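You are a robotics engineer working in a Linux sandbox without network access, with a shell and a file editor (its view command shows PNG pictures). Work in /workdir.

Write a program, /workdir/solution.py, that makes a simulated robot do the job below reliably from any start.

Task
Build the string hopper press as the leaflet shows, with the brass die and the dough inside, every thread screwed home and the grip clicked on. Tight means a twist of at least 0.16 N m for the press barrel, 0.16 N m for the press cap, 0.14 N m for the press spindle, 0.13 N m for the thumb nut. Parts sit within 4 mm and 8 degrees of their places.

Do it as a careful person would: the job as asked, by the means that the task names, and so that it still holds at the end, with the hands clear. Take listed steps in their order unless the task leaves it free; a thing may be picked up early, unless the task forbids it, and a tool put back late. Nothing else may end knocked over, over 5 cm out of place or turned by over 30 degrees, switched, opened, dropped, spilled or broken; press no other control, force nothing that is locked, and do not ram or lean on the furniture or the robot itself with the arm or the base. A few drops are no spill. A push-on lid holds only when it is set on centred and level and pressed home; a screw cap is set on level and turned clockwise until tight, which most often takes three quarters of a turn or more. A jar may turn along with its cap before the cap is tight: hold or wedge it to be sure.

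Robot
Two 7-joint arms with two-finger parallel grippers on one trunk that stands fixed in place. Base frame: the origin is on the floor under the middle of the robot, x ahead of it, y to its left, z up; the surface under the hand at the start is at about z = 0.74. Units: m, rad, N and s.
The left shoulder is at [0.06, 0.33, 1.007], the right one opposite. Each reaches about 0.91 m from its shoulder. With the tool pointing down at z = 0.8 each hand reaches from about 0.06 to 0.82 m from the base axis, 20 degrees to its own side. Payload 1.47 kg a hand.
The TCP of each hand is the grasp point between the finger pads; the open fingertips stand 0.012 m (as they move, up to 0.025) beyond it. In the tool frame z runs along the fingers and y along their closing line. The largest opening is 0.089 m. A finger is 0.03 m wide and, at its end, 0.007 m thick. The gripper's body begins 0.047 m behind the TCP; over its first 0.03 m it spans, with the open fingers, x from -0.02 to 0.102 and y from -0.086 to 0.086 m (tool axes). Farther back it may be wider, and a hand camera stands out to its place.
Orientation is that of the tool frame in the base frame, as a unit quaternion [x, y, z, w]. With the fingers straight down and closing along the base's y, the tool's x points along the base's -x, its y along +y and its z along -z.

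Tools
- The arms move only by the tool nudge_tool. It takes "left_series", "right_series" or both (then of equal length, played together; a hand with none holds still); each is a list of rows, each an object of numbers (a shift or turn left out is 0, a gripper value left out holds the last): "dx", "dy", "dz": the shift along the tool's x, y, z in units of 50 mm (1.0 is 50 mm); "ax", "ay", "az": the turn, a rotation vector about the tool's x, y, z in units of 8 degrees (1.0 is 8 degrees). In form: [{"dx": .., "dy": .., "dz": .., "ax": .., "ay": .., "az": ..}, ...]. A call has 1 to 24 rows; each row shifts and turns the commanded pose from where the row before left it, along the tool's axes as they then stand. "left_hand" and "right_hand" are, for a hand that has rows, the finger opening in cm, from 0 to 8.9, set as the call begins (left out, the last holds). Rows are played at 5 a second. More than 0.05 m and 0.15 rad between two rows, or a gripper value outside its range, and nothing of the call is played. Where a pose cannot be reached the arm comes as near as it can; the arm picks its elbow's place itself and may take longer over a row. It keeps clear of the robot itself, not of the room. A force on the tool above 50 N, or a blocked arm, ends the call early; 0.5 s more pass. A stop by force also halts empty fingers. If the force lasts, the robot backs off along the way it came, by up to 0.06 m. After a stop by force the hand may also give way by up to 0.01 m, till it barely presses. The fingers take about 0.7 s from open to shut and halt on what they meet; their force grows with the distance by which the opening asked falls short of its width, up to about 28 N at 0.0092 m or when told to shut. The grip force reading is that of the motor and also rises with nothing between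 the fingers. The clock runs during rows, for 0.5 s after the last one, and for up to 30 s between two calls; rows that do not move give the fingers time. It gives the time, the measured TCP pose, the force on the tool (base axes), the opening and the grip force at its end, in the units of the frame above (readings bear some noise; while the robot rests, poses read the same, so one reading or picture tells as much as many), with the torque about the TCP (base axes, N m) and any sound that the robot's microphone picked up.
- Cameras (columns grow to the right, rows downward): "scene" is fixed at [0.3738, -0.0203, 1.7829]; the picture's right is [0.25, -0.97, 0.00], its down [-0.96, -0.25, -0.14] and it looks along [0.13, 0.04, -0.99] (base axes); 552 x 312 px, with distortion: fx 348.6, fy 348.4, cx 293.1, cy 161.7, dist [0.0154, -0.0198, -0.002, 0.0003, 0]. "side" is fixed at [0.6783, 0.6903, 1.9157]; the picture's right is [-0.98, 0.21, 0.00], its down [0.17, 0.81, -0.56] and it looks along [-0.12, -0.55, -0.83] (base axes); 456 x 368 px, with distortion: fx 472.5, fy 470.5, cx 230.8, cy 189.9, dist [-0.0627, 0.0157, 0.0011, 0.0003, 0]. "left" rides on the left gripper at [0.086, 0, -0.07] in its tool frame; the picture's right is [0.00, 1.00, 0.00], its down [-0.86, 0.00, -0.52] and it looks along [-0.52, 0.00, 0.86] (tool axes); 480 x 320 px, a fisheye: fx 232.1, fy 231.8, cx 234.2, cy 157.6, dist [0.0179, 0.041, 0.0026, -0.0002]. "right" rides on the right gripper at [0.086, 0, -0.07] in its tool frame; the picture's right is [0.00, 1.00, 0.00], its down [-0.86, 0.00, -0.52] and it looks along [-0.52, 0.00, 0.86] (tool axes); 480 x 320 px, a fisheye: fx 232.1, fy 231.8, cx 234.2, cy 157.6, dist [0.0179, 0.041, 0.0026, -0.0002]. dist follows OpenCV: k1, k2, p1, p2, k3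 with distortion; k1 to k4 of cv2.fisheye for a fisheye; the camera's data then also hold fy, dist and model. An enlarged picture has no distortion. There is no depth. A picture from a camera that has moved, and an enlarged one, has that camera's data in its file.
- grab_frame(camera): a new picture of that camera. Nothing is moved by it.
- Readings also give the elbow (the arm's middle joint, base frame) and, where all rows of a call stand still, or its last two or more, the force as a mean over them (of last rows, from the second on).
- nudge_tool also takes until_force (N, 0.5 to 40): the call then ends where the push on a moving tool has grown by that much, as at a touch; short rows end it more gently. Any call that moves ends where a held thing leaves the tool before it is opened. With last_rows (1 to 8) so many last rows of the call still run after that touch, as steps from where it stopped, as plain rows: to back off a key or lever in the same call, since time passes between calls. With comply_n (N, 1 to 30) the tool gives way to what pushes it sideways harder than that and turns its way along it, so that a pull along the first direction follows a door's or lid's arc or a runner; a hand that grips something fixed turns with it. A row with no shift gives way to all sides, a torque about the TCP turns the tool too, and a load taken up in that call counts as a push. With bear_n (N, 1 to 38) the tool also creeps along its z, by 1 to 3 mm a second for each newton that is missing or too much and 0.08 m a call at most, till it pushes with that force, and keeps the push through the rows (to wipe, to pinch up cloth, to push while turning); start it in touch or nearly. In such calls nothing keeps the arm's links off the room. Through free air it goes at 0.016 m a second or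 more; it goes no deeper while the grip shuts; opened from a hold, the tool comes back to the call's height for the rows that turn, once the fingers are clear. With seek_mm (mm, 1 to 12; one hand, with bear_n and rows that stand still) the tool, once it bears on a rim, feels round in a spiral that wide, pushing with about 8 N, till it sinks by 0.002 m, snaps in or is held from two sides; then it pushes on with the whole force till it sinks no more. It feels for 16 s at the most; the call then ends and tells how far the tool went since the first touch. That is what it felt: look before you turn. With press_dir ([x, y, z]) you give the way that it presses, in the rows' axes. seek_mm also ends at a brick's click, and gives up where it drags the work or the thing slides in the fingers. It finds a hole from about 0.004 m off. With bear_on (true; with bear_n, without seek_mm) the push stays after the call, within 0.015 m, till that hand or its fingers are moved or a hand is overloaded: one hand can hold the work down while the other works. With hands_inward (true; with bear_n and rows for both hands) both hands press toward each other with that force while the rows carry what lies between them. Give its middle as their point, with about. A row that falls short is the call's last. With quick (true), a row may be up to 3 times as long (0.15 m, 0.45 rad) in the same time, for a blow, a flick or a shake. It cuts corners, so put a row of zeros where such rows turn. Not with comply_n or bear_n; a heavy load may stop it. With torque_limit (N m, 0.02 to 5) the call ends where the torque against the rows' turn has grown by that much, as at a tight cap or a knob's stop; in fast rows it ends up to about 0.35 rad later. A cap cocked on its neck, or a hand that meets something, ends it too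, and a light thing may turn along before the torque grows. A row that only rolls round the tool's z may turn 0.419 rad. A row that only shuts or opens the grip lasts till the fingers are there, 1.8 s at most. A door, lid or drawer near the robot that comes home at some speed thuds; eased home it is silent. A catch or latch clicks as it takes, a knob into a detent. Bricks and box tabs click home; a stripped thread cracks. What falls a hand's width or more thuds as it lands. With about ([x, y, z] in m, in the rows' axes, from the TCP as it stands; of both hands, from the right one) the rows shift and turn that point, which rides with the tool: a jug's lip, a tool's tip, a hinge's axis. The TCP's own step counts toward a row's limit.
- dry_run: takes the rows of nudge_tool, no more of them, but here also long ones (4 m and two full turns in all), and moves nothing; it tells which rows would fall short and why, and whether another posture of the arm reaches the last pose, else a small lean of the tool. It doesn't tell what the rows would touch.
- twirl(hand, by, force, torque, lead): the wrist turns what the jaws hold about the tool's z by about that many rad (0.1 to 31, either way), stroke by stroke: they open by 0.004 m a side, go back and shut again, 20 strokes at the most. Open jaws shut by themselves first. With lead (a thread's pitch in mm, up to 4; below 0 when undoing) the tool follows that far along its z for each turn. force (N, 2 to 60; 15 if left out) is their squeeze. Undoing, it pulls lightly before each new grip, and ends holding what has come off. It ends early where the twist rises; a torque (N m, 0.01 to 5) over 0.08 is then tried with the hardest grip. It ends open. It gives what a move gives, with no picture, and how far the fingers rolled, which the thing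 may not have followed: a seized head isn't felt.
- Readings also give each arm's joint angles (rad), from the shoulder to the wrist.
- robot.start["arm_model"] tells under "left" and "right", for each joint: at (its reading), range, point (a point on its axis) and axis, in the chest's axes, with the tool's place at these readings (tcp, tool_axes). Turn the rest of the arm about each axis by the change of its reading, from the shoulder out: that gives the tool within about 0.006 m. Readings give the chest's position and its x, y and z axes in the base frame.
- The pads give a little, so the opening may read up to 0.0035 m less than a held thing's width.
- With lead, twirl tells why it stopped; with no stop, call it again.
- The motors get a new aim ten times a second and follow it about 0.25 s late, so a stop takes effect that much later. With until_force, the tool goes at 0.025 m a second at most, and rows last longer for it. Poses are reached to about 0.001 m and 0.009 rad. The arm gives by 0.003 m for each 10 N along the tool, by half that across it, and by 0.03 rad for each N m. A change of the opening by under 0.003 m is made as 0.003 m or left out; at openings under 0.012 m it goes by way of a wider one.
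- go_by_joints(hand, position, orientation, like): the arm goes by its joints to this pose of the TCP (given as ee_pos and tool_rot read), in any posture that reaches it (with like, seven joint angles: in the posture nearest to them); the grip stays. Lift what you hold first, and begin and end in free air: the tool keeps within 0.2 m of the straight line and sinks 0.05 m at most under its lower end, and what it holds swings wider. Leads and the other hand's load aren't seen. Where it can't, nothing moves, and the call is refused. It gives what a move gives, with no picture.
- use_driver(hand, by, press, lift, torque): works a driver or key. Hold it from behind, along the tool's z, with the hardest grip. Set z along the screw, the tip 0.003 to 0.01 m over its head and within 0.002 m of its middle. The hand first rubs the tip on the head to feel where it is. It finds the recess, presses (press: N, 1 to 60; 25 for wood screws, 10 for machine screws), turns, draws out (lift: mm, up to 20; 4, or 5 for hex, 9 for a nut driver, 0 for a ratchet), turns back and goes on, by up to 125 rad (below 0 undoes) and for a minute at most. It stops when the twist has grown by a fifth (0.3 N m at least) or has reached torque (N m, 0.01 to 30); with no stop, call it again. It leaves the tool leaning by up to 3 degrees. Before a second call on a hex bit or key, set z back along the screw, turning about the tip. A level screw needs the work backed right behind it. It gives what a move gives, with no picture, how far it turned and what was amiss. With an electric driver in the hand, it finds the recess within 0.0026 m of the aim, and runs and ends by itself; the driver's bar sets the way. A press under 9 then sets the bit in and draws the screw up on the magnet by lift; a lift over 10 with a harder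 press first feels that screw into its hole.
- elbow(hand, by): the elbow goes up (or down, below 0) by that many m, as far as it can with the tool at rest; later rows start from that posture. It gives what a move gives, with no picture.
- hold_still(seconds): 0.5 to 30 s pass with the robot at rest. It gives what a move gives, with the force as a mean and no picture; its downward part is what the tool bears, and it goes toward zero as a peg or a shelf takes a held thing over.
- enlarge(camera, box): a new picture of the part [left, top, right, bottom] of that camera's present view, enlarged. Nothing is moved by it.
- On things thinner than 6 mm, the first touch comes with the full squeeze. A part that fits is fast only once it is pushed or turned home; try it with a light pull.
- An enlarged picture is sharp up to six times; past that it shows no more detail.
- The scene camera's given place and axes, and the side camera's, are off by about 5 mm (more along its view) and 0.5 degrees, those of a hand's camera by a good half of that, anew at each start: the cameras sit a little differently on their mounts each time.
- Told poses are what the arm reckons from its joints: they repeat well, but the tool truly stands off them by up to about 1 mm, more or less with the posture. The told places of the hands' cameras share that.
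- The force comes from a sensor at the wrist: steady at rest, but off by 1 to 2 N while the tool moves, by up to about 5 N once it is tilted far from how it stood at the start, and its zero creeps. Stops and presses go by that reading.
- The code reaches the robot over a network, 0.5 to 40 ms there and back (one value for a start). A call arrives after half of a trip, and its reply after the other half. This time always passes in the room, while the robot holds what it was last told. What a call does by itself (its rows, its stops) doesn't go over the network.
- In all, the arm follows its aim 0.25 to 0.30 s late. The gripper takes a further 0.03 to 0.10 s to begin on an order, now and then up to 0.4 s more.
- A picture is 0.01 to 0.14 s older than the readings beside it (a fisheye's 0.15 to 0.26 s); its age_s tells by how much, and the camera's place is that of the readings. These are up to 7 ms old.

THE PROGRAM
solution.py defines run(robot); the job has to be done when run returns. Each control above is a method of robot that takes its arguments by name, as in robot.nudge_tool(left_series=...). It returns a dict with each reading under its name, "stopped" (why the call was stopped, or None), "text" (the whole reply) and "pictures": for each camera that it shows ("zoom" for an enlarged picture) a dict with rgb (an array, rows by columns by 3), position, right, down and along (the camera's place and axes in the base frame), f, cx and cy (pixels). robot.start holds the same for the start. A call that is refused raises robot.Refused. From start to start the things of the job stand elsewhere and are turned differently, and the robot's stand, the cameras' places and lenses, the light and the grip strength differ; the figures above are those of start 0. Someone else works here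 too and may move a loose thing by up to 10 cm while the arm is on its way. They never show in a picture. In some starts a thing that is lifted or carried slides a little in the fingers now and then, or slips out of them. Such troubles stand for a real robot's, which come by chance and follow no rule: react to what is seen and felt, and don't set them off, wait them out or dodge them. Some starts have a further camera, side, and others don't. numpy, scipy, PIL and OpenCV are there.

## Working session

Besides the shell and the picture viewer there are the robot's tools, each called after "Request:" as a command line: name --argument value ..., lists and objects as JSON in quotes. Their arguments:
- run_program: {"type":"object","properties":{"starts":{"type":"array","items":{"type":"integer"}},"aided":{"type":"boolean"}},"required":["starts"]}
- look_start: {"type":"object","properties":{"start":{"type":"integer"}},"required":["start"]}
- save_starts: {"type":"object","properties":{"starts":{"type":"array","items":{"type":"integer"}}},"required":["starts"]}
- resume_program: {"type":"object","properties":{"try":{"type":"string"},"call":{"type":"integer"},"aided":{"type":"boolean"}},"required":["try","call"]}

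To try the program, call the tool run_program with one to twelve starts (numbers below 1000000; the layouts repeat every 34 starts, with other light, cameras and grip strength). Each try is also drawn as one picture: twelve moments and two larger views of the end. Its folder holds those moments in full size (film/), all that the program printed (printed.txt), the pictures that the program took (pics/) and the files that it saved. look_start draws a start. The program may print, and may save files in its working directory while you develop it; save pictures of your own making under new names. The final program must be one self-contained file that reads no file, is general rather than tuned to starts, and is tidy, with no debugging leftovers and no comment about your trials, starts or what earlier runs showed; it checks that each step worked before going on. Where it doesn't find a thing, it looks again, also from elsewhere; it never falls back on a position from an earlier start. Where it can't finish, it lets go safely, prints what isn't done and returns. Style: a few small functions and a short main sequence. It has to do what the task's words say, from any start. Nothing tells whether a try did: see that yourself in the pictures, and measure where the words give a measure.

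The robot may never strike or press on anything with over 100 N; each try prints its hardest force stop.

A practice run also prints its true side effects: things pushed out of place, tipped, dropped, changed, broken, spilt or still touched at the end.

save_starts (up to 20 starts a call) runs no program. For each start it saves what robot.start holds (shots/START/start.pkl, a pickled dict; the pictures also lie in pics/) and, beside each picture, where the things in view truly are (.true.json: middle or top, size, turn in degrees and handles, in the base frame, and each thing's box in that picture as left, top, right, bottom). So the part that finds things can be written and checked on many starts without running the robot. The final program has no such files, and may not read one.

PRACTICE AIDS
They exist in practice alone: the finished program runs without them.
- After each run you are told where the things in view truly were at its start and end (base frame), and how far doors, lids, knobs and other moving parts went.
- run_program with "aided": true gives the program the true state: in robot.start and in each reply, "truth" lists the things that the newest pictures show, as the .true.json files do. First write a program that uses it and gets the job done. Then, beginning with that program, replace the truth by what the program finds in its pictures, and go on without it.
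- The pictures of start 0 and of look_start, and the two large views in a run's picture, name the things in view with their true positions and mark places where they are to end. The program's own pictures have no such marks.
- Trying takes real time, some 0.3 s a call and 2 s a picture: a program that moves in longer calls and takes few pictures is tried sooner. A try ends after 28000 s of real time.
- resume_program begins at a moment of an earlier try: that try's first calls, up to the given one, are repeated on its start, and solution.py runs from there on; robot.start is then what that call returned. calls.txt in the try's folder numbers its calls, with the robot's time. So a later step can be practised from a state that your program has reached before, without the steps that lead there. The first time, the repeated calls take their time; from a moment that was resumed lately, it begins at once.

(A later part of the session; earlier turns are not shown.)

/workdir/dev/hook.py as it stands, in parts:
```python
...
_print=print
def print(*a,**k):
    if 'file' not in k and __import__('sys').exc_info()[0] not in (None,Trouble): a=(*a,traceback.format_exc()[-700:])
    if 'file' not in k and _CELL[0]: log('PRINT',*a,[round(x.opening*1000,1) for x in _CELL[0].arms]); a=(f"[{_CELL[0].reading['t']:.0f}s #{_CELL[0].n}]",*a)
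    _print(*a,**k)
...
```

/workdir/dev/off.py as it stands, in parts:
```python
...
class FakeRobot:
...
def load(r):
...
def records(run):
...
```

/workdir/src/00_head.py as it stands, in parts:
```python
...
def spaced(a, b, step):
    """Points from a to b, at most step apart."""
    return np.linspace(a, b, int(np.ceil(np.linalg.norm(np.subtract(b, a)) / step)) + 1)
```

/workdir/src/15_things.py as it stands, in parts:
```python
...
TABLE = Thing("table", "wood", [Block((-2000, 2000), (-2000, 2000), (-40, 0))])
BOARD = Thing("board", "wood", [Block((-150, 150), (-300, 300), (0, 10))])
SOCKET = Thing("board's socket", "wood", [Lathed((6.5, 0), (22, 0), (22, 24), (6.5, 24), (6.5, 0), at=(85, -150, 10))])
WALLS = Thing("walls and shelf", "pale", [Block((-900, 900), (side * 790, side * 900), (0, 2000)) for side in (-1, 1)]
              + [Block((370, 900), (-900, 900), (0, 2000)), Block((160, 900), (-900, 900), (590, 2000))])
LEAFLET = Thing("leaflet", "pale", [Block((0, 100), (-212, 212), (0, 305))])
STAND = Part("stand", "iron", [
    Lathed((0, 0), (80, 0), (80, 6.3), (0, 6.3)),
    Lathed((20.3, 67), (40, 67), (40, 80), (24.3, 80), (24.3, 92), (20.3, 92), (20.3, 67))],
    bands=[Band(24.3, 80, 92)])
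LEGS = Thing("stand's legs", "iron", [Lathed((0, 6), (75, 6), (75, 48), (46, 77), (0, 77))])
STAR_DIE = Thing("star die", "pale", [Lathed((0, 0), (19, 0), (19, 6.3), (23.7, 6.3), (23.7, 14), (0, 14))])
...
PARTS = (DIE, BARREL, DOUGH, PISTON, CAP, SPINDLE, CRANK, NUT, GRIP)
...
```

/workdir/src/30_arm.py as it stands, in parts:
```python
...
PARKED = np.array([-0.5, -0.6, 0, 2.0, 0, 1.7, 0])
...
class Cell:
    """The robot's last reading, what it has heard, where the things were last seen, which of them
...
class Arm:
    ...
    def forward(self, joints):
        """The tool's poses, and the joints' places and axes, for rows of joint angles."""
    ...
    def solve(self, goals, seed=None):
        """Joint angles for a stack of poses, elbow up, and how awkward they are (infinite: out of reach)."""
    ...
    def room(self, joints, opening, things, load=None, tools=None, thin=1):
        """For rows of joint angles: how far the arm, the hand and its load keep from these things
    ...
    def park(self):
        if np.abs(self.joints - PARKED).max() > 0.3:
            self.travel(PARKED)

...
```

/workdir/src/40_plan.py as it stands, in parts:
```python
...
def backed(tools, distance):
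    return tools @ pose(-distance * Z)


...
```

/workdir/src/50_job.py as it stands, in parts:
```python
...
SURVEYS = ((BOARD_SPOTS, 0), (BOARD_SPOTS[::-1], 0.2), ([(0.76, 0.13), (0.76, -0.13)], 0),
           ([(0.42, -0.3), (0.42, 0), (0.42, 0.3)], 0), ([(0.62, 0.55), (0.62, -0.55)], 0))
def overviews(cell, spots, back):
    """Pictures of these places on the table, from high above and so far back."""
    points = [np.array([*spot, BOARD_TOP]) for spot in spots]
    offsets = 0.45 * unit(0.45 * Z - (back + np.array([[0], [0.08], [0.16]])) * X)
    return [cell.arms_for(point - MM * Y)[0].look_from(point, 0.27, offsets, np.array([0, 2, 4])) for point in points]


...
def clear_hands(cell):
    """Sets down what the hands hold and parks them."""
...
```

```bash
cd /workdir && cat src/20_vision.py src/25_find.py
```

```text
# ---------------------------------------------------------------- pictures

def colours(rgb):
    """Log brightness and two log colour ratios."""
    red, green, blue = cv2.split(np.log(cv2.GaussianBlur(np.float32(rgb), (0, 0), 0.8) + 6))
    return cv2.merge([(red + green) / 2, red - green, green - blue])


def sample(image, pixels):
    return cv2.remap(image, np.float32(pixels), None, cv2.INTER_LINEAR, borderMode=cv2.BORDER_REPLICATE)


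@dataclass(eq=False)
class Lens:
    """What is learnt of a hand's camera: how it truly sits, and how the board looks to it."""
    correction: np.ndarray = field(default_factory=lambda: np.eye(4))
    board_colour: np.ndarray = None


@dataclass
class View:
    """An undistorted picture, with its camera's told pose, the hand's shape and pose, and the places
    of the other things that may be in the way."""
    colours: np.ndarray
    lens: Lens
    told: np.ndarray
    focus: float
    centre: np.ndarray
    hand: tuple
    places: dict

    @property
    def blockers(self):
        return dict([self.hand, *(item for item in self.places.items() if item[0] not in (TABLE, BOARD, WALLS, LEGS))])

    @property
    def camera(self):
        return self.told @ self.lens.correction

    @property
    def eye(self):
        return self.camera[:3, 3]

    @property
    def shape(self):
        return self.colours.shape[:2]

    def project(self, points):
        local = apply(inverse(self.camera), points)
        return local[..., :2] / np.maximum(local[..., 2:], 0.005) * self.focus + self.centre

    def at_height(self, pixels, height):
        flat = (pixels - self.centre) / self.focus
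        rays = np.concatenate([flat, np.ones_like(flat[..., :1])], axis=-1) @ self.camera[:3, :3].T
        return self.eye + rays * (height - self.eye[2]) / np.minimum(rays[..., 2:], -0.01)

    def scale(self, point):
        """Pixels to the metre at that point."""
        return self.focus / max((point - self.eye) @ self.camera[:3, 2], 0.02)

    def covers(self, points):
        pixels = self.project(points)
        return np.all((pixels > 3) & (pixels < np.array(self.shape[::-1]) - 4), axis=-1)

    def shows(self, points, things):
        """Which points lie in the picture and are not hidden by these things."""
        far = norm(self.eye - points)[:, None]
        shares = np.hstack([np.geomspace(MM, 0.15, 30) / far, 1 - np.linspace(0.08, 0.14, 8) / far]).clip(0.01, 1)
        probes = points[:, None] + (self.eye - points)[:, None] * shares[..., None]
        return self.covers(points) & (distance_to(things, probes, MM).min(axis=1) > -0.3 * MM)

    def silhouette(self, thing, where):
        return draw(thing, self.project(apply(where, thing.hull)), self.shape)

    def likeness(self, colours, stuff):
        """How much these colours look like that stuff, from 0 to 1."""
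        bright, red, yellow = np.moveaxis(colours - self.lens.board_colour, -1, 0)
        rosy, glare = red - 0.6 * yellow, (colours[..., 0] - 5.5) / 0.05
        measure = {"brass": np.maximum((yellow - 0.27) / 0.25, np.minimum(glare, (yellow + 0.15) / 0.1)),
                   "pale": np.minimum((-0.13 - yellow) / 0.12, (0.09 - rosy) / 0.06),
                   "iron": np.minimum((-0.13 - red) / 0.1, (-0.4 - bright) / 0.3),
                   "red": np.minimum((rosy - 0.22) / 0.1, (0.4 - yellow) / 0.1),
                   "cloth": (-0.5 - red) / 0.2,
                   "wood": np.minimum((0.07 - rosy) / 0.08, (yellow + 0.15) / 0.1)}[stuff]
        return np.clip(0.5 + measure, 0, 1)


def draw(thing, pixels, shape):
    """The thing's silhouette, given the pixels of its hull's points."""
    mask = np.zeros(shape, np.float32)
    for hull in np.split(np.int32(np.clip(pixels, -4000, 4000) * 16), thing.hull_starts):
        cv2.fillConvexPoly(mask, cv2.convexHull(hull), 1, shift=4)
    return mask


# ---------------------------------------------------------------- fitting a shape to the edges in pictures

@dataclass
class Edges:
    """Points in sight on a thing's edges: their own coordinates, their pixels, the direction across the
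    edge, whether it is on the outline, and how well the picture shows an edge at each offset across."""
    points: np.ndarray
    pixels: np.ndarray
    across: np.ndarray
    outline: np.ndarray
    offsets: np.ndarray
    evidence: np.ndarray


def find_edges(thing, where, view, width, rims):
    points, ways, sharp = thing.edges(apply(inverse(where), view.eye), thing.radius / 14)
    pixels = view.project(apply(where, points))
    along = unit(view.project(apply(where, points + ways * 0.1 * MM)) - pixels)
    across = along[:, ::-1] * [1, -1]
    outward = -np.diff(sample(view.silhouette(thing, where), pixels[:, None] + across[:, None] * [[-2.5], [2.5]]))[:, 0]
    across[outward < 0] *= -1
    outline = np.abs(outward) > 0.5
    step = max(width * view.scale(apply(where, thing.middle)) / 6, 0.5)
    offsets, span = np.arange(-30, 31) * step, max(round(1 / step), 1)
    lines = pixels[:, None] + offsets[:, None] * across[:, None]
    profile = np.mean([sample(view.colours, lines + k * along[:, None]) for k in (-1.5, 0, 1.5)], axis=0)
    strength = norm((np.roll(profile, span, axis=1) - np.roll(profile, -span, axis=1)) * [1, 1.5, 1])
    peak = (strength / (ndimage.maximum_filter1d(strength, 2 * span + 1, axis=1) + 1e-6))**8
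    like = ndimage.uniform_filter1d(view.likeness(profile, thing.stuff), 2 * span + 1, axis=1)
    fall = np.roll(like, 2 * span + 1, axis=1) - np.roll(like, -2 * span - 1, axis=1)
    evidence = peak * strength**2 / (strength**2 + 0.06**2) * np.where(outline[:, None], np.clip(0.5 + fall, 0.05, 1), 0.5)
    keep = outline | (sharp & rims)
    keep[keep] = view.shows(apply(where, points[keep]), {**view.blockers, thing: where})
    return Edges(points[keep], pixels[keep], across[keep], outline[keep], offsets[6:-6], evidence[keep, 6:-6])


def pull(thing, where, view, edges, width):
    """How far each point is drawn across its edge, how firmly, and how far it would go with a move of
    the thing (6 numbers), a move of the camera (6) or a shift of the picture (2)."""
    world = apply(where, edges.points)
    local = apply(inverse(view.camera), world)
    gone = np.sum((view.project(world) - edges.pixels) * edges.across, axis=1)
    apart = (edges.offsets - gone[:, None]) * local[:, 2:] / view.focus
    weights = edges.evidence * np.exp(-0.5 * (apart / width)**2)
    mass = weights.sum(axis=1)
    way = np.column_stack([edges.across, -np.sum(edges.across * local[:, :2], axis=1) / local[:, 2]])
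    world_way = way @ view.camera[:3, :3].T
    effect = np.hstack([world_way, np.cross(world - apply(where, thing.middle), world_way),
                        -way, -np.cross(local, way), edges.across])
    return (weights * apart).sum(axis=1) / (mass + 1e-6), mass / (mass + 0.5), effect


def fit(thing, where, views, reach, slack, axis=Z, calibrate=False):
    """Moves the thing till its edges lie on those in the pictures; gives how well they do, and its pose.
    It may be off by reach, and is held to its first pose as loosely as slack says: mm across and along
    the axis, degrees of tilt and of spin. With calibrate, the camera's seat is corrected along with it."""
    views = [replace(view) for view in views]
    looseness = np.r_[np.array(slack)[[0, 0, 1, 2, 2, 3]] * np.repeat([MM, DEG], 3),
                      np.repeat([4 * MM, 0.3 * DEG], 3) * (1 if calibrate else 1e-6), [0.4 * MM] * 2 * len(views)]
    basis, moved = np.eye(len(looseness)), np.zeros(len(looseness))
    basis[:3, :3] = basis[3:6, 3:6] = frame(axis)
    stiffness = basis * (MM / looseness)**2 @ basis.T
    scales = [view.scale(apply(where, thing.middle)) for view in views]
    finest = 1 / max(scales)
    for width in np.geomspace(max(reach / 2, finest), finest, 6):
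        found = [find_edges(thing, where, view, width, width < max(0.8 * MM, 1.5 * finest)) for view in views]
        for _ in range(6):
            matrix, vector = stiffness.copy(), -stiffness @ moved
            for k, (view, edges) in enumerate(zip(views, found)):
                apart, firmness, effect = pull(thing, where, view, edges, width)
                own = np.r_[:12, 12 + 2 * k, 13 + 2 * k]
                matrix[np.ix_(own, own)] += effect.T * firmness @ effect
                vector[own] += effect.T @ (firmness * apart)
            step = np.linalg.solve(matrix, vector)
            moved += step
            where = shifted(turned(where, step[3:6], apply(where, thing.middle)), step[:3])
            views[0].lens.correction = views[0].lens.correction @ pose(step[6:9], turn(step[9:12]))
            for view, scale, shift in zip(views, scales, step[12:].reshape(-1, 2)):
                view.centre = view.centre + shift * scale
    return borne_out(thing, where, views), where


def borne_out(thing, where, views):
    """The share of the thing's outline that the pictures show, raised by the rims that they show and
    lowered by those that they lack."""
    total, count = 0, 5
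    for view in views:
        edges = find_edges(thing, where, view, 0, True)
        shown = (edges.evidence * np.exp(-0.5 * (edges.offsets / 2)**2)).max(axis=1)
        total += np.where(edges.outline, shown, shown - 0.2).sum()
        count += edges.outline.sum()
    return total / count


# ---------------------------------------------------------------- finding things

SURE = {"brass": 0.55, "pale": 0.36, "red": 0.42, "iron": 0.6}  # how well an outline has to be borne out


def guesses(thing, view, places):
    """Resting poses in which the thing's silhouette covers a patch of its colour, with how well."""
    zoom = 16 / thing.radius / view.scale(view.at_height(view.centre, BOARD_TOP))
    view = replace(view, colours=cv2.resize(view.colours, None, fx=zoom, fy=zoom, interpolation=cv2.INTER_AREA),
                   focus=view.focus * zoom, centre=(view.centre + 0.5) * zoom - 0.5)
    like = view.likeness(view.colours, thing.stuff)
    patches = cv2.GaussianBlur(like, (0, 0), 4) - cv2.GaussianBlur(like, (0, 0), 12)
    peaks = np.argwhere((patches > 0.1) & (patches == ndimage.maximum_filter(patches, 13)))
    peaks = peaks[np.argsort(-patches[tuple(peaks.T)]), ::-1]
    spots = view.at_height(peaks, BOARD_TOP + min(thing.middle[2], 0.02))
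    seen = view.shows(spots, {other: at for other, at in view.blockers.items() if other not in (thing, SOCKET)})
    like = np.pad(like, 35)
    for peak, spot in zip(peaks[seen][:12], spots[seen]):
        for where in thing.resting(thing.attitudes, np.r_[spot[:2], floor(places, spot)]):
            middle = apply(where, thing.middle)
            mask = draw(thing, view.project(apply(where, thing.hull)) - view.project(middle) + 22, (45, 45))
            ring = cv2.dilate(mask, np.ones((5, 5))) - mask
            scores = cv2.matchTemplate(like[peak[1]:peak[1] + 71, peak[0]:peak[0] + 71],
                                       mask / mask.sum() - ring / ring.sum(), cv2.TM_CCORR)
            _, score, _, corner = cv2.minMaxLoc(scores)
            yield score, shifted(where, view.at_height(peak + corner - 13, middle[2]) - middle)


def floor(places, point):
    """The height of the table, the board or the stand's foot under this point."""
    if STAND in places and norm((point - places[STAND][:3, 3])[:2]) < 0.08:
        return BOARD_TOP + 6.3 * MM
    on_board = BOARD not in places or BOARD.distance(apply(inverse(places[BOARD]), point) * (X + Y)) < MM
    return BOARD_TOP if on_board else TABLE_TOP


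def alike(thing, a, b):
    ends = thing.middle + thing.radius * np.array([Z, -Z, X * (thing.folds == 1)])
    return norm(apply(a, ends) - apply(b, ends)).max() < thing.radius / 2


def flipped(thing, where):
    """The pose end for end."""
    return where @ turned(np.eye(4), np.pi * (Z if thing.folds == 1 else X), thing.middle)


def settled(thing, where):
    """The pose tipped to the nearest of the tilts at which the thing may rest."""
    tips = angle_between(where[:3, 2], Z) - thing.tilts
    return turned(where, unit(np.cross(where[:3, 2], Z)) * min(tips, key=abs), apply(where, thing.middle))


def overlap(thing, where, places):
    """The share of the thing that lies over or under the loose ones among these things."""
    columns = apply(where, thing.skin)[::3, None] * (X + Y) + spaced(TABLE_TOP * Z, (BOARD_TOP + 0.05) * Z, 3 * MM)
    loose = {other: at for other, at in places.items() if other in LOOSE and other is not thing}
    return np.mean(distance_to(loose, columns, MM).min(axis=1) < 0)


def colouring(thing, where, view):
    """How much the thing's surface shows its own colour."""
    skin = apply(where, thing.skin)
    likeness = view.likeness(sample(view.colours, view.project(skin)[None])[0], thing.stuff)
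    seen = view.shows(skin, {**view.blockers, thing: where})
    return likeness @ seen / (seen.sum() + 1)


def candidates(thing, views, places, count, expected=()):
    """The expected poses of the thing and the best few guesses, fitted to the pictures and rated. One
    that has the wrong colour, floats, or takes another thing's place is marked down."""
    def rated(guess, tilt=10):
        near = [view for view in views if view.covers(apply(guess, thing.middle))] or views
        score, where = fit(thing, guess, near, 3 * MM + thing.radius / 12, (10, 2, tilt if tumbles else 0.01, 15))
        gaps = distance_to(others, apply(where, thing.skin))
        flaws = [0.5 - max(colouring(thing, where, view) for view in near), (gaps.min() - 3 * MM) / (20 * MM),
                 np.mean(gaps < -2.5 * MM), overlap(thing, where, places) - 0.2]
        return score - np.maximum(flaws, 0).sum(), thing, where

    others = {other: at for other, at in places.items() if other not in (thing, LEGS)}
    chosen, tumbles = list(expected), len(thing.leans) > 1
    guessed = [guess for view in views if count for guess in guesses(thing, view, places)]
    for score, where in sorted(guessed, key=first)[::-1]:
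        if len(chosen) < count + len(expected) and score > 0.25 and not any(alike(thing, where, c) for c in chosen):
            chosen.append(where)
    found = [rated(where) for where in chosen]
    if found and tumbles:
        best = max(found, key=first)[2]
        found.append(rated(flipped(thing, best)))
        found += [rated(turned(settled(thing, end), angle * DEG * Z, apply(end, thing.middle)), 1)
                  for end in (best, flipped(thing, best)) for angle in (-18, 0, 18) if count and expected]
    if found and thing.folds == 4:
        found += [rated(where) for where in max(found, key=first)[2] @ spins(16)[1:4]]
    return found


def recognise(things, views, places, refuted):
    """Enters those things in places that the pictures bear out, no two in one spot, and gives their
    scores. A spot where the thing was sought in vain counts for less."""
    def doubt(thing, where):
        return sum(0.15 for other, spot in refuted if other is thing and norm(apply(where, thing.middle) - spot) < 0.02)

    scores = {}
    rated = [(score - doubt(thing, where), thing, where)
             for thing in things for score, _, where in candidates(thing, views, places, 4)]
    for score, thing, where in sorted(rated, key=first)[::-1]:
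        if score > 0.6 and thing not in scores and overlap(thing, where, places) < 0.3 and all(
                overlap(other, places[other], {thing: where}) < 0.3 for other in scores):
            scores[thing], places[thing] = score, where
    return scores


def ground(view):
    """Points at the board's height that the hand does not hide, and their colours."""
    pixels = np.argwhere(view.silhouette(*view.hand)[::3, ::3] == 0) * 3
    return view.at_height(pixels[:, ::-1], BOARD_TOP), view.colours[tuple(pixels.T)]


def chart(views, stuff):
    """A map of the table in cells of 1 cm: how much each looks like that stuff (0.5: not seen)."""
    sums = np.zeros((2, 130, 160))
    for view in views:
        points, shades = ground(view)
        for total, weights in zip(sums, (view.likeness(shades, stuff), None)):
            total += np.histogram2d(*points.T[:2], total.shape, [[-0.005, 1.295], [-0.805, 0.795]], weights=weights)[0]
    return (sums[0] + 0.05) / (sums[1] + 0.1)


def spots_of(views, stuff, size):
    """Where (x, y) there are patches of that stuff of at least that size in cm."""
    return np.argwhere(ndimage.binary_opening(chart(views, stuff) > 0.6, np.ones((size, size)))) / 100 - [0, 0.8]


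def find_stand(views, last=None):
    """The stand's pose, sought near its last one if there is one."""
    guessed = sorted((guess for view in views for guess in guesses(STAND, view, {})), key=first)
    tried = [where for _, where in guessed if last is None or norm((where - last)[:3, 3]) < 0.15][-6:]
    found = [fit(STAND, where, views, 0.015, (30, 0.01, 0.01, 0.01)) for where in (*tried, last) if where is not None]
    score, stand = max(found, key=first, default=(0, None))
    if score < SURE["iron"]:
        raise Trouble("the stand is not in sight")
    return stand


def learn_board_colour(views):
    """Learns how the board looks to each camera, from round the stand."""
    for view in views:
        view.lens.board_colour = np.median(ground(view)[1], axis=0)
    stand = find_stand(views)
    for lens in {view.lens for view in views}:
        points, shades = map(np.vstack, zip(*(ground(view) for view in views if view.lens is lens)))
        offsets = np.abs(points - stand[:3, 3])
        board = (norm(offsets) > 0.09) & (offsets < [0.09, 0.25, 1]).all(axis=1)
        if board.any():
            lens.board_colour = np.median(shades[board], axis=0)


def find_furniture(views):
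    """The table, the board on it, the leaflet behind that, and any cloth."""
    wood = ndimage.uniform_filter(chart(views, "wood"), (31, 61))
    middle = np.array(np.unravel_index(wood.argmax(), wood.shape)) / 100 - [0, 0.8]
    _, board = fit(BOARD, pose([*middle, TABLE_TOP]), views, 0.03, (30, 0.01, 0.01, 10))
    places = {TABLE: pose(TABLE_TOP * Z), BOARD: board, SOCKET: board, WALLS: pose(board[:3, 3])}
    paper = spots_of(views, "pale", 5)
    paper = paper[(paper[:, 0] > middle[0] + 0.15) & (np.abs(paper[:, 1] - middle[1]) < 0.35)]
    if not len(paper):
        raise Trouble("the leaflet is not in sight")
    foot = paper[paper[:, 0] < paper[:, 0].min() + 0.05]
    leaflet = pose([foot[:, 0].min(), (foot[:, 1].min() + foot[:, 1].max()) / 2, TABLE_TOP], turn(Y * 31 * DEG))
    places[LEAFLET] = fit(LEAFLET, leaflet, views, 0.03, (30, 0.01, 0.01, 3))[1]
    cloth = spots_of(views, "cloth", 2) / MM
    if len(cloth):
        spans = np.percentile(cloth, [2, 98], axis=0).T + [-15, 15]
        places[Thing("napkin", "cloth", [Block(*spans, (0, 45))])] = places[TABLE]
    return places
```

```bash
cd /workdir && grep -n "" runs/039_start53/log.txt | awk -F'#' '{split($2,a,"]"); if (a[1]+0>=350 && a[1]+0<=440) print}' | cut -c1-220; sed -n 385,425p runs/039_start53/calls.txt | cut -c1-260; cat dev/rec.py dev/off.py dev/t10.py dev/t13.py
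```

```text
136:[803s #356]   seen crank [1.04, 0.56] [588.   15.1 969.9] tilt 8.0 yaw -141 moved [-0.6 -0.6 -1.1] ERR [-0.1  0.1  0.4]
137:[803s #356]   upright crank 0.44 [586.9  14.9 965.3] tilt 0.1 yaw -139 ERR [ 0.2  0.3 -0.3]
138:[803s #356] mount thumb nut
139:[809s #362]   seen thumb nut [0.8, 0.48, 0.79, 0.65, 0.8, 0.43, 0.55, 0.79, 0.8, 0.79, 0.52, 0.53, 0.53] [ 758.9 -237.6  750.7] tilt 0.6 yaw -3 moved [-0.1  0.1 -0.5] ERR [-1.   0.4  0.6]
140:[809s #362] plan_hold right thumb nut cost 1.6 w 22/34 lean 1 slant 0 tip [0.  0.  3.2] cpu 6
141:[809s #362] plan_seat right [587.9  14.3 985. ] tilt 0.0 yaw 38 cpu 0
142:[821s #366]   fit approach thumb nut 0.72 moved [ 0.5 -0.4  0. ] turned [ 0. -0. -0.] ERR [-0.5  0.1  0.6]
143:[825s #369] grasp right w 21.3 f 28.4 cpu 0
144:[827s #370] plan_seat right [587.9  14.3 985. ] tilt 0.0 yaw 8 cpu 0
145:[827s #370] set_on right
146:[831s #373]   fit measure_load thumb nut 0.71 moved [-0.1 -0.  -1.2] turned [ 0.5  0.1 -0. ] ERR [-0.3 -0.1  0.5] truth tilt 0
147:[831s #374]   fit measure_press spindle 0.47 moved [ 1.3 -0.8  0. ] turned [ 0. -0. -0.] ERR [ 1.2 -0.5  0.7]
148:[838s #378]   stop nudge_tool stopped in row 10 (right hand): the force on the tool change
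149:[838s #378] lower right True off [-0.9  0.3  0.5] force [-1.7  1.1  0.4] cpu 0
150:[848s #386]   seen thumb nut [0.69, 0.51] [587.   14.2 985.2] tilt 1.0 yaw 7 moved [-2.   0.7  0.2] ERR [-0.8  0.2  0.1]
151:[848s #386]   upright thumb nut 0.69 [587.4  14.1 985.2] tilt 0.0 yaw 8 ERR [-0.6  0.1  0.1]
152:[848s #386] screw thumb nut
153:[853s #390]   fit approach thumb nut 0.64 moved [ 0.3 -0.3 -0. ] turned [0. 0. 0.] ERR [-0.3 -0.2  0.1]
154:[917s #393]    ['fingers rolled: 18.675']
155:[985s #394]    ['fingers rolled: 18.85']
156:[1004s #395]   stop twirl the twist at the wrist rose to the torque asked for
157:[1004s #395]    ['fingers rolled: 0.192', 'stopped: the twist at the wrist rose to the torque asked for']
158:[1013s #402]   seen thumb nut [0.64, 0.37] [587.9  14.  979.2] tilt 1.0 yaw 8 moved [0.1 0.3 0.8] ERR [-0.2  0.1  0.1]
159:[1013s #402]   upright thumb nut 0.68 [587.9  14.  979.6] tilt 0.1 yaw 8 ERR [-0.1  0.   0.5]
160:[1013s #402] mount grip
161:[1020s #408]   upright crank 0.36 [585.9  14.1 966.1] tilt 0.0 yaw -139 ERR [-0.7 -3.6 -1.4]
162:[1020s #408] PRINT Trouble: the crank is not where it was [87.6, 87.6]
163:[1020s #408] clear_hands
164:[1030s #411] survey
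165:[1042s #421] find_stand 0.06@[578.  66.] 0.88@[591.   9.] 0.88@[591.   9.]ERR [-0.5  0.   0. ] cpu 1
166:[1055s #430]   seen stand [0.78] [591.    8.8 752.6] tilt 0.0 yaw -0 moved [ 0.5 -0.2  2.5] ERR [ 0.  -0.2  2.6]
167:[1055s #430] recognise grip 0.86 [0.2 0.6 1.3]; r die 0.93  FOUND ['star die', 'grip'] cpu 1
168:[1055s #430] mount grip
169:[1065s #437]   upright crank 0.32 [590.9   8.4 968.6] tilt 0.0 yaw -105 ERR [-9.3  0.8  1.1]
170:[1065s #437] PRINT Trouble: the crank is not where it was [87.6, 87.6]
171:[1065s #437] clear_hands
172:[1072s #439] survey
385 848.5 s nudge_tool
386 848.5 s enlarge
387 850.4 s nudge_tool
388 851.9 s go_by_joints
389 852.7 s nudge_tool
390 852.7 s enlarge
391 853.5 s nudge_tool
392 855.9 s nudge_tool
393 916.8 s twirl
394 985.0 s twirl
395 1004.2 s twirl
396 1006.7 s nudge_tool
397 1008.6 s go_by_joints
398 1009.8 s nudge_tool
399 1009.8 s enlarge
400 1012.0 s go_by_joints
401 1012.8 s nudge_tool
402 1012.8 s enlarge
403 1014.5 s go_by_joints
404 1015.2 s nudge_tool
405 1015.2 s enlarge
406 1018.8 s go_by_joints
407 1019.5 s nudge_tool
408 1019.6 s enlarge
409 1023.8 s nudge_tool
410 1029.3 s go_by_joints
411 1030.5 s go_by_joints
412 1032.6 s go_by_joints
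413 1033.3 s nudge_tool
414 1033.3 s enlarge
415 1035.3 s go_by_joints
416 1037.8 s go_by_joints
417 1039.3 s nudge_tool
418 1039.4 s enlarge
419 1040.7 s go_by_joints
420 1041.5 s nudge_tool
421 1041.5 s enlarge
422 1044.0 s go_by_joints
423 1045.1 s go_by_joints
424 1045.8 s nudge_tool
425 1045.9 s enlarge
# usage: rec.py [full] RUN:n,n,name RUN:...   -> dev/m.png
import sys; sys.path.insert(0,'/workdir/dev')
from off import *
ims=[]; full='full' in sys.argv
for arg in [a for a in sys.argv[1:] if ':' in a]:
    run,keys=arg.split(':'); keys=keys.split(','); seen=set()
    for r in records(run):
        if (str(r['n']) in keys or r['thing'].name in keys) and (r['n'],r['thing']) not in seen:
            seen.add((r['n'],r['thing']))
            for v in r['views']:
                im=overlay(v,[(r['thing'],r['where'])],2,crop=250) if not full else cv2.resize(overlay(v,[(r['thing'],r['where'])],2),(320,320),interpolation=cv2.INTER_AREA)
                cv2.putText(im,f"{run[-2:]} {r['n']} {r['tag'][:9]} {r['score']:.2f}",(3,14),0,0.5,(255,255,255),1); ims.append(im)
grid(ims[:16 if full else 20],min(len(ims),4 if full else 5))
import json,glob,sys,time,pickle
from PIL import Image
for f in sorted(glob.glob('/workdir/src/[0-9]*.py')): exec(compile(open(f).read(),f,'exec'))
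sys.path.insert(0,'/workdir/dev'); from truth import truth
np.set_printoptions(precision=4,suppress=True,linewidth=200)
class FakeRobot:
    class Refused(Exception): pass
    def __init__(s,n): s.start=pickle.load(open(f'/workdir/shots/{n}/start.pkl','rb'))
def grid(ims,cols,out='/workdir/dev/m.png'):
    h=max(i.shape[0] for i in ims); w=max(i.shape[1] for i in ims); rows=(len(ims)+cols-1)//cols
    M=np.zeros((rows*h,cols*w,3),np.uint8)
    for k,i in enumerate(ims): M[k//cols*h:k//cols*h+i.shape[0],k%cols*w:k%cols*w+i.shape[1]]=i
    Image.fromarray(M).save(out)

NAMES={'brass die':DIE,'press barrel':BARREL,'rice dough roll':DOUGH,'press piston':PISTON,'press cap':CAP,'press spindle':SPINDLE,'press crank':CRANK,'thumb nut':NUT,'crank grip':GRIP,'steel star die':STAR_DIE}
RUNS=sorted(glob.glob('/workdir/runs/02[34]_start*'))
def load(r):
    d=pickle.load(open(r+'/data.pkl','rb')); lenses={'left':Lens(),'right':Lens()}; V=[]; PL={}
    for s in d['shots']:
        v=View(colours(s['rgb']),lenses[s['arm']],s['camera'],s['focus'],s['centre'],(hand_shape(round(s['opening']/MM))[0],s['tool']),PL)
        v.tag,v.arm,v.rgb=s['tag'],s['arm'],s['rgb']; V.append(v)
    T=d['truth']; S=np.array([*T['press stand']['centre'][:2],BOARD_TOP])
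    for v in V[:2]:
        p=v.at_height(np.stack(np.meshgrid(np.arange(480),np.arange(480)),-1),BOARD_TOP)
        ring=(abs(norm(p-S)-0.125)<0.02)&(v.silhouette(*v.hand)==0)
        v.lens.board_colour=np.median(v.colours[ring],axis=0)
    return V,T,S,lenses
def overlay(v,items,zoom=1,crop=None):
    im=cv2.resize(v.rgb,None,fx=zoom,fy=zoom,interpolation=cv2.INTER_CUBIC)
    for thing,where in items:
        p,*_=thing.edges(apply(inverse(where),v.eye),thing.radius/22); w=apply(where,p); w=w[v.shows(w,{**v.blockers,thing:where})] if len(w) else w
        for x,y in (v.project(w)+0.5)*zoom-0.5: cv2.circle(im,(int(x*16),int(y*16)),12,(0,255,255),-1,cv2.LINE_AA,4)
    if crop:
        thing,where=items[0]; c=apply(where,thing.middle); px=v.project(c)*zoom; h=thing.radius*v.scale(c)*zoom*1.15
        im=cv2.resize(cv2.getRectSubPix(im,(int(2*h),int(2*h)),tuple(map(float,px))),(crop,crop),interpolation=cv2.INTER_AREA)
    return im
def fitted(r,name):
    ALL=pickle.load(open('/workdir/dev/fits.pkl','rb')); V,T,S,lenses=load([x for x in RUNS if x.endswith(r)][0]); w,C=ALL[r,name]
    for a in C: lenses[a].correction=C[a]
    return w,[v for v in V if v.tag==name]

def prepared(r):
    V,T,S,lenses=load(r); P=V[0].places; learn_board_colour(V[:3]); P[STAND]=P[LEGS]=find_stand(V[:3]); P.update(find_furniture(V[:3]))
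    for arm in lenses: _,P[STAND]=fit(STAND,P[STAND],[v for v in V if v.tag=='calib' and v.arm==arm],12*MM,(20,1,0.05,0.01),calibrate=True)
    P[BOARD]=P[SOCKET]=fit(BOARD,P[BOARD],V[:3],0.01,(30,.01,.01,10))[1]
    return V,T,P,lenses

BYNAME={t.name:t for t in (*PARTS,STAND,LEGS,STAR_DIE,TABLE,BOARD,SOCKET,LEAFLET)}
def records(run):
    R=pickle.load(open(glob.glob(f'/workdir/runs/*{run}/rec.pkl')[-1],'rb'))
    for r in R:
        P={BYNAME[n]:w for n,w in r['places'].items() if n in BYNAME}; r['thing']=BYNAME[r['thing']]; V=[]
        for s in r['views']:
            rgb=cv2.imdecode(s['jpg'],1); v=View(colours(rgb),Lens(s['corr'],s['board']),s['told'],s['focus'],s['centre'],(hand_shape(s['opening'])[0],s['tool']),P); v.rgb=rgb; V.append(v)
        r['views']=V; r['places']=P
    return R
import sys; sys.path.insert(0,'/workdir/dev')
from off import *
cell=Cell(FakeRobot(29)); 
def setj(a,j):
    cell.reading[a.name+'_joint angles']=j; t=a.forward(j[None])[0][0]; cell.reading[a.name+'_ee_pos']=t[:3,3]; cell.reading[a.name+'_tool_rot']=Rotation.from_matrix(t[:3,:3]).as_quat()
for a in cell.arms: setj(a,PARKED)
arm=cell.arms[1]
for r in records('035_start29'):
    if r['tag']=='inspect' and r['thing'] is NUT and r['n']<440:
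        cell.places=dict(r['places'])
        for v in r['views']:
            tool=v.hand[1]; j,aw=arm.solve(tool[None]); setj(arm,j[0])
            print(r['n'],tool[:3,3],'z',tool[:3,2],'x',tool[:3,0],'j',j[0],'room',arm.room(j,0.088,cell.places,thin=3))
            for up in arm.detours(arm.joints):
                route=np.array([arm.joints,*up,PARKED]); path=np.vstack([spaced(a,b,0.04) for a,b in zip(route,route[1:])])
                room=arm.room(path,0.088,cell.places,None,thin=3); k=room.argmin()
                print('    ',len(up),len(path),k,room.min().round(4),[t.name for t,w in cell.places.items() if arm.room(path[[k]],0.088,{t:w},thin=3)[0]<0.012])
import sys; sys.path.insert(0,'/workdir/dev')
from off import *
np.set_printoptions(precision=3)
cell=Cell(FakeRobot(11)); arm=cell.arms[1]
r=[r for r in records('036_start45') if r['n']==457][0]; P=r['places']
j=np.array([[0.283, 0.604, -0.017, 1.695, -1.581, 0.86, 1.785]])
T,piv,ax=arm.forward(j); print(T[0]); print('pivots',piv[0]); print('axles',ax[0])
b,rad=arm.limbs(j)
for t in (CRANK,NUT,SPINDLE):
    print(t.name,(t.distance(apply(inverse(P[t]),b[0]))-rad)*1000)
pin=apply(P[CRANK],np.array([58,0,23])*MM); hub=apply(P[NUT],np.array([0,0,17])*MM); print('pin',pin,'hub',hub)
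for k in (3,4,5,6):
    F=pose(piv[0,k],frame(ax[0,k],ax[0,k+1] if k<6 else T[0,:3,0])); print(k,'pin',apply(inverse(F),pin),'hub',apply(inverse(F),hub))
print('tool',apply(inverse(T[0]),pin),apply(inverse(T[0]),hub))
```

```bash
cd /workdir && export OMP_NUM_THREADS=1 OPENBLAS_NUM_THREADS=1 && timeout 200 python dev/rec.py full 039_start53:386,402,408,437 && cat > dev/t20.py <<'E'
import sys; sys.path.insert(0,'/workdir/dev')
from off import *
np.set_printoptions(precision=3)
cell=Cell(FakeRobot(19))
def setj(a,j):
    cell.reading[a.name+'_joint angles']=j; t=a.forward(j[None])[0][0]; cell.reading[a.name+'_ee_pos']=t[:3,3]; cell.reading[a.name+'_tool_rot']=Rotation.from_matrix(t[:3,:3]).as_quat()
for a in cell.arms: setj(a,PARKED)
arm=cell.arms[1]; J=[]
for r in records('039_start53'):
    if r['tag'] in('upright','approach') and 386<=r['n']<=437:
        cell.places=dict(r['places'])
        for v in r['views']:
            tool=v.hand[1]; j,aw=arm.solve(tool[None]); setj(arm,j[0])
            print(r['n'],tool[:3,3],'z',tool[:3,2],'x',tool[:3,0],'j',j[0],'room',arm.room(j,0.088,cell.places,thin=3), r['truth'])
            J.append(j[0])
for a,b in zip(J,J[1:]):
    path=spaced(a,b,0.04); room=arm.room(path,0.088,cell.places,None,thin=1); k=room.argmin()
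    print('    ',len(path),k,room.min().round(4),[t.name for t,w in cell.places.items() if arm.room(path[[k]],0.088,{t:w},thin=1)[0]<0.02])
E
timeout 200 python dev/t20.py
```

```text
390 [0.587 0.014 1.062] z [-0.003  0.001 -1.   ] x [ 0.789  0.615 -0.001] j [ 0.576  0.638  0.     0.871  0.002  1.634 -0.085] room [0.025] {'name': 'thumb nut', 'centre': [0.588, 0.014, 0.994], 'size': [0.022, 0.021, 0.018], 'yaw': -140.0, 'tilt': 0, 'foot_top_z': [0.985, 1.003]}
408 [0.508 0.033 1.09 ] z [ 0.511 -0.046 -0.858] x [0.254 0.962 0.1  ] j [ 0.822  0.063  0.     1.764 -0.496  1.022 -0.263] room [0.025] {'name': 'press crank', 'centre': [0.565, -0.001, 0.979], 'size': [0.078, 0.021, 0.024], 'yaw': -147.0, 'tilt': 0, 'foot_top_z': [0.967, 0.991]}
408 [ 0.465 -0.07   1.03 ] z [ 0.799  0.579 -0.162] x [0.049 0.207 0.977] j [ 0.494 -0.002  0.     2.846 -0.146 -1.113 -0.097] room [0.025] {'name': 'press crank', 'centre': [0.565, -0.001, 0.979], 'size': [0.078, 0.021, 0.024], 'yaw': -147.0, 'tilt': 0, 'foot_top_z': [0.967, 0.991]}
437 [0.518 0.004 1.101] z [ 0.203  0.076 -0.976] x [-0.688  0.72  -0.087] j [ 0.653  0.135  0.     1.557 -0.066  1.242 -1.674] room [0.025] {'name': 'press crank', 'centre': [0.593, -0.02, 0.979], 'size': [0.078, 0.021, 0.024], 'yaw': -86.0, 'tilt': 0, 'foot_top_z': [0.967, 0.991]}
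437 [ 0.505 -0.113  1.032] z [ 0.518  0.841 -0.156] x [0.122 0.108 0.987] j [ 0.154 -0.249  0.     2.574  1.979  0.959 -2.35 ] room [0.025] {'name': 'press crank', 'centre': [0.593, -0.02, 0.979], 'size': [0.078, 0.021, 0.024], 'yaw': -86.0, 'tilt': 0, 'foot_top_z': [0.967, 0.991]}
     35 0 0.025 []
     63 47 0.0152 ['crank']
     80 43 0.019 ['crank']
     63 0 0.025 []
```

View /workdir/dev/m.png

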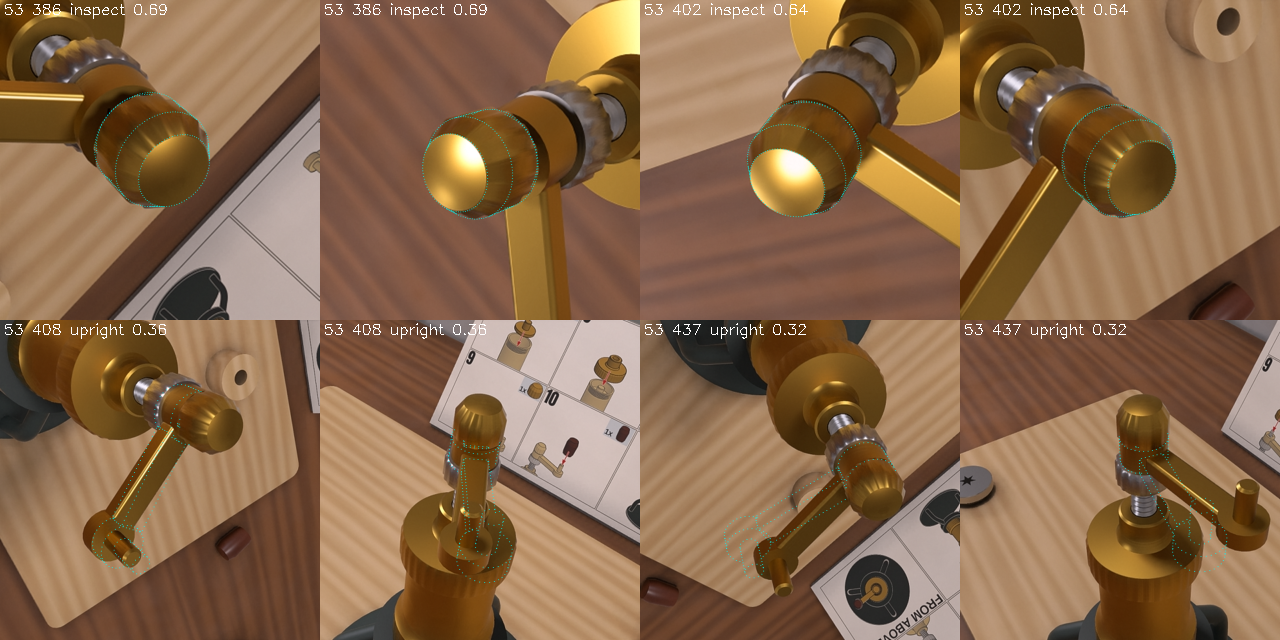

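```bash
cd /workdir && export OMP_NUM_THREADS=1 OPENBLAS_NUM_THREADS=1 && cat > dev/t21.py <<'E'
import sys; sys.path.insert(0,'/workdir/dev')
from off import *
np.set_printoptions(precision=3)
cell=Cell(FakeRobot(19))
def setj(a,j):
    cell.reading[a.name+'_joint angles']=j; t=a.forward(j[None])[0][0]; cell.reading[a.name+'_ee_pos']=t[:3,3]; cell.reading[a.name+'_tool_rot']=Rotation.from_matrix(t[:3,:3]).as_quat()
for a in cell.arms: setj(a,PARKED)
arm=cell.arms[1]; print(arm.limits)
r=[r for r in records('039_start53') if r['n']==408][0]
cell.places=dict(r['places']); tool=r['views'][1].hand[1]; j=arm.solve(tool[None])[0]
for d in (0,0.01,0.02,0.03,0.04,0.05):
    print(d,*arm.solve(backed(tool,d)[None],j))
j=arm.solve(backed(tool,0.05)[None],j)[0][0]; setj(arm,j)
def sw(q,splits=3):
    print('swing',q); path=spaced(arm.joints,q,0.15); T=arm.forward(path)[0]
    room=arm.room(path,0.088,cell.places)
    for t,x in zip(T,room): print('   ',t[:3,3],t[:3,2],x.round(3))
    setj(arm,q)
arm.swing=sw
arm.park()
E
timeout 200 python dev/t21.py; ls runs/039_start53 runs/039_start53/film; head -c 1500 runs/039_start53/printed.txt
```

```text
[[-3.054 -2.025 -3.054 -0.052 -3.054 -1.658 -3.054]
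 [ 3.054  2.059  3.054  3.159  3.054  3.107  3.054]]
0 [[ 0.494 -0.002  0.     2.846 -0.146 -1.113 -0.097]] [0.319]
0.01 [[ 0.487 -0.035  0.     2.879 -0.153 -1.113 -0.094]] [0.357]
0.02 [[ 0.479 -0.07   0.     2.912 -0.162 -1.111 -0.091]] [0.405]
0.03 [[ 0.471 -0.107  0.     2.945 -0.172 -1.108 -0.088]] [0.467]
0.04 [[ 0.461 -0.145  0.     2.978 -0.183 -1.103 -0.083]] [0.551]
0.05 [[ 0.449 -0.186  0.     3.01  -0.197 -1.095 -0.078]] [0.672]
swing [-0.5 -0.6  0.   2.   0.   1.7  0. ]
    [ 0.425 -0.099  1.038] [ 0.799  0.579 -0.162] 0.025
    [ 0.45  -0.112  1.034] [ 0.823  0.522 -0.224] 0.025
    [ 0.474 -0.128  1.032] [ 0.841  0.461 -0.284] 0.025
    [ 0.495 -0.146  1.03 ] [ 0.851  0.399 -0.343] 0.025
    [ 0.514 -0.167  1.029] [ 0.853  0.335 -0.4  ] 0.025
    [ 0.53 -0.19  1.03] [ 0.848  0.271 -0.455] 0.025
    [ 0.542 -0.215  1.032] [ 0.835  0.209 -0.509] 0.025
    [ 0.551 -0.24   1.034] [ 0.814  0.149 -0.561] 0.025
    [ 0.556 -0.266  1.038] [ 0.786  0.092 -0.611] 0.025
    [ 0.558 -0.292  1.042] [ 0.752  0.041 -0.658] 0.025
    [ 0.556 -0.317  1.048] [ 0.711 -0.006 -0.703] 0.025
    [ 0.55  -0.342  1.054] [ 0.665 -0.046 -0.746] 0.025
    [ 0.541 -0.366  1.061] [ 0.614 -0.079 -0.785] 0.025
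    [ 0.529 -0.388  1.069] [ 0.559 -0.105 -0.822] 0.025
    [ 0.514 -0.407  1.078] [ 0.502 -0.124 -0.856] 0.025
    [ 0.496 -0.425  1.087] [ 0.443 -0.135 -0.887] 0.025
    [ 0.475 -0.44   1.098] [ 0.382 -0.138 -0.914] 0.025
    [ 0.452 -0.453  1.108] [ 0.321 -0.135 -0.937] 0.025
    [ 0.427 -0.462  1.12 ] [ 0.261 -0.124 -0.957] 0.025
    [ 0.401 -0.468  1.131] [ 0.202 -0.106 -0.974] 0.025
    [ 0.372 -0.471  1.144] [ 0.145 -0.083 -0.986] 0.025
    [ 0.343 -0.471  1.157] [ 0.089 -0.054 -0.995] 0.025
    [ 0.313 -0.468  1.17 ] [ 0.037 -0.02  -0.999] 0.025
runs/039_start53:
calls.txt
film
film.png
log.txt
pics
printed.txt
rec.pkl
solution.py

runs/039_start53/film:
00_0s.png
01_28s.png
02_82s.png
03_109s.png
04_137s.png
05_175s.png
06_324s.png
07_408s.png
08_574s.png
09_775s.png
10_1155s.png
11_1344s.png
[728s #309] Trouble: the crank is not where it was
[1020s #408] Trouble: the crank is not where it was
[1065s #437] Trouble: the crank is not where it was
[1092s #455] Trouble: the crank is not where it was
[1114s #472] Trouble: the crank is not where it was
[1137s #489] Trouble: the crank is not where it was
[1167s #507] Trouble: the crank is not where it was
[1198s #525] Trouble: the crank is not where it was
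[1229s #543] Trouble: the crank is not where it was
[1257s #561] Trouble: the crank is not where it was
[1281s #578] Trouble: the crank is not where it was
[1313s #596] Trouble: the crank is not where it was
[1341s #614] Trouble: the crank is not where it was
[1344s #615] Not done: the grip is not mounted
```

```bash
cd /workdir && ls dev/ && cat dev/build.sh && ls dev/*probe* 2>/dev/null && tail -40 $(ls -t dev/*probe* | head -1)
```

```text
base.py
build.sh
close.sh
collect.py
ctx.sh
e.py
e1.py
e2.py
e3.py
e4.py
e5.py
e6.py
e7.py
ed.py
fits.pkl
fits0.pkl
fits1.pkl
hook.py
kin.py
lib0.py
m.png
m2.png
montage.py
off.py
rec.py
shape.py
shape2.py
showdata.py
t.py
t10.py
t11.py
t12.py
t13.py
t14.py
t15.py
t16.py
t17.py
t17a.txt
t17b.txt
t18.py
t19.py
t2.py
t20.py
t21.py
t3.py
t4.py
t5.py
t6.py
t7.py
t8.py
t9.py
t_align.py
t_align2.py
t_align3.py
t_close.py
t_fill.py
t_flip.py
t_load.py
t_load2.py
t_plan.py
t_seat.py
t_survey.py
truth.py
walls.py
x1.py
#!/bin/sh
# usage: build.sh [extra dev files...]
cd /workdir; cat src/[0-9]*.py "$@" > solution.py; python -m py_compile solution.py
```

Request:
save_starts --starts '[53]'

```text
shots/53: start.pkl, pics/000_scene.true.json, pics/000_right.true.json, pics/000_left.true.json, pics/000_side.true.json
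```

```bash
cd /workdir && cat > dev/probe.py <<'E'


def run(robot):
    np.set_printoptions(precision=3,suppress=True,linewidth=200)
    now=robot.start
    class R:
        Refused=robot.Refused; start=pickle.load(open('/workdir/shots/53/start.pkl','rb'))
        def __getattr__(s,k): return getattr(robot,k)
    cell=Cell(R()); cell.reading={**cell.reading,**now}; cell.n=408
    rec=[r for r in pickle.load(open('/workdir/runs/039_start53/rec.pkl','rb')) if r['n']==408][0]
    by={t.name:t for t in (*PARTS,STAND,LEGS,STAR_DIE,TABLE,BOARD,SOCKET,LEAFLET,WALLS)}
    cell.places={by[n]:w for n,w in rec['places'].items() if n in by}; cell.mounted+=list(PARTS[:-1])
    for a in cell.arms: a.lens.correction=rec['views'][0]['corr']; a.lens.board_colour=rec['views'][0]['board']
    cc=cell.call
    def call(c,**a):
        r=cc(c,**a)
        if c!='enlarge':
            g=robot.grab_frame(camera='scene'); t={x['name']:x for x in g['truth']}
            _print(cell.n,c,{k:np.round(v,3) for k,v in a.items() if k in('like','position')},'\n   ',r['text'][:160].replace('\n',' | '),'\n   R',cell.arms[1].joints,cell.arms[1].tool[:3,3],'L',cell.arms[0].joints,t.get('press crank',{}).get('yaw'),t.get('press stand',{}).get('centre'))
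        return r
    cell.call=call
    _print(cell.arms[1].joints,cell.arms[0].joints)
    clear_hands(cell)
    overviews(cell,*SURVEYS[0])
E
sh dev/build.sh dev/hook.py dev/probe.py
```

```text
(no output)
```

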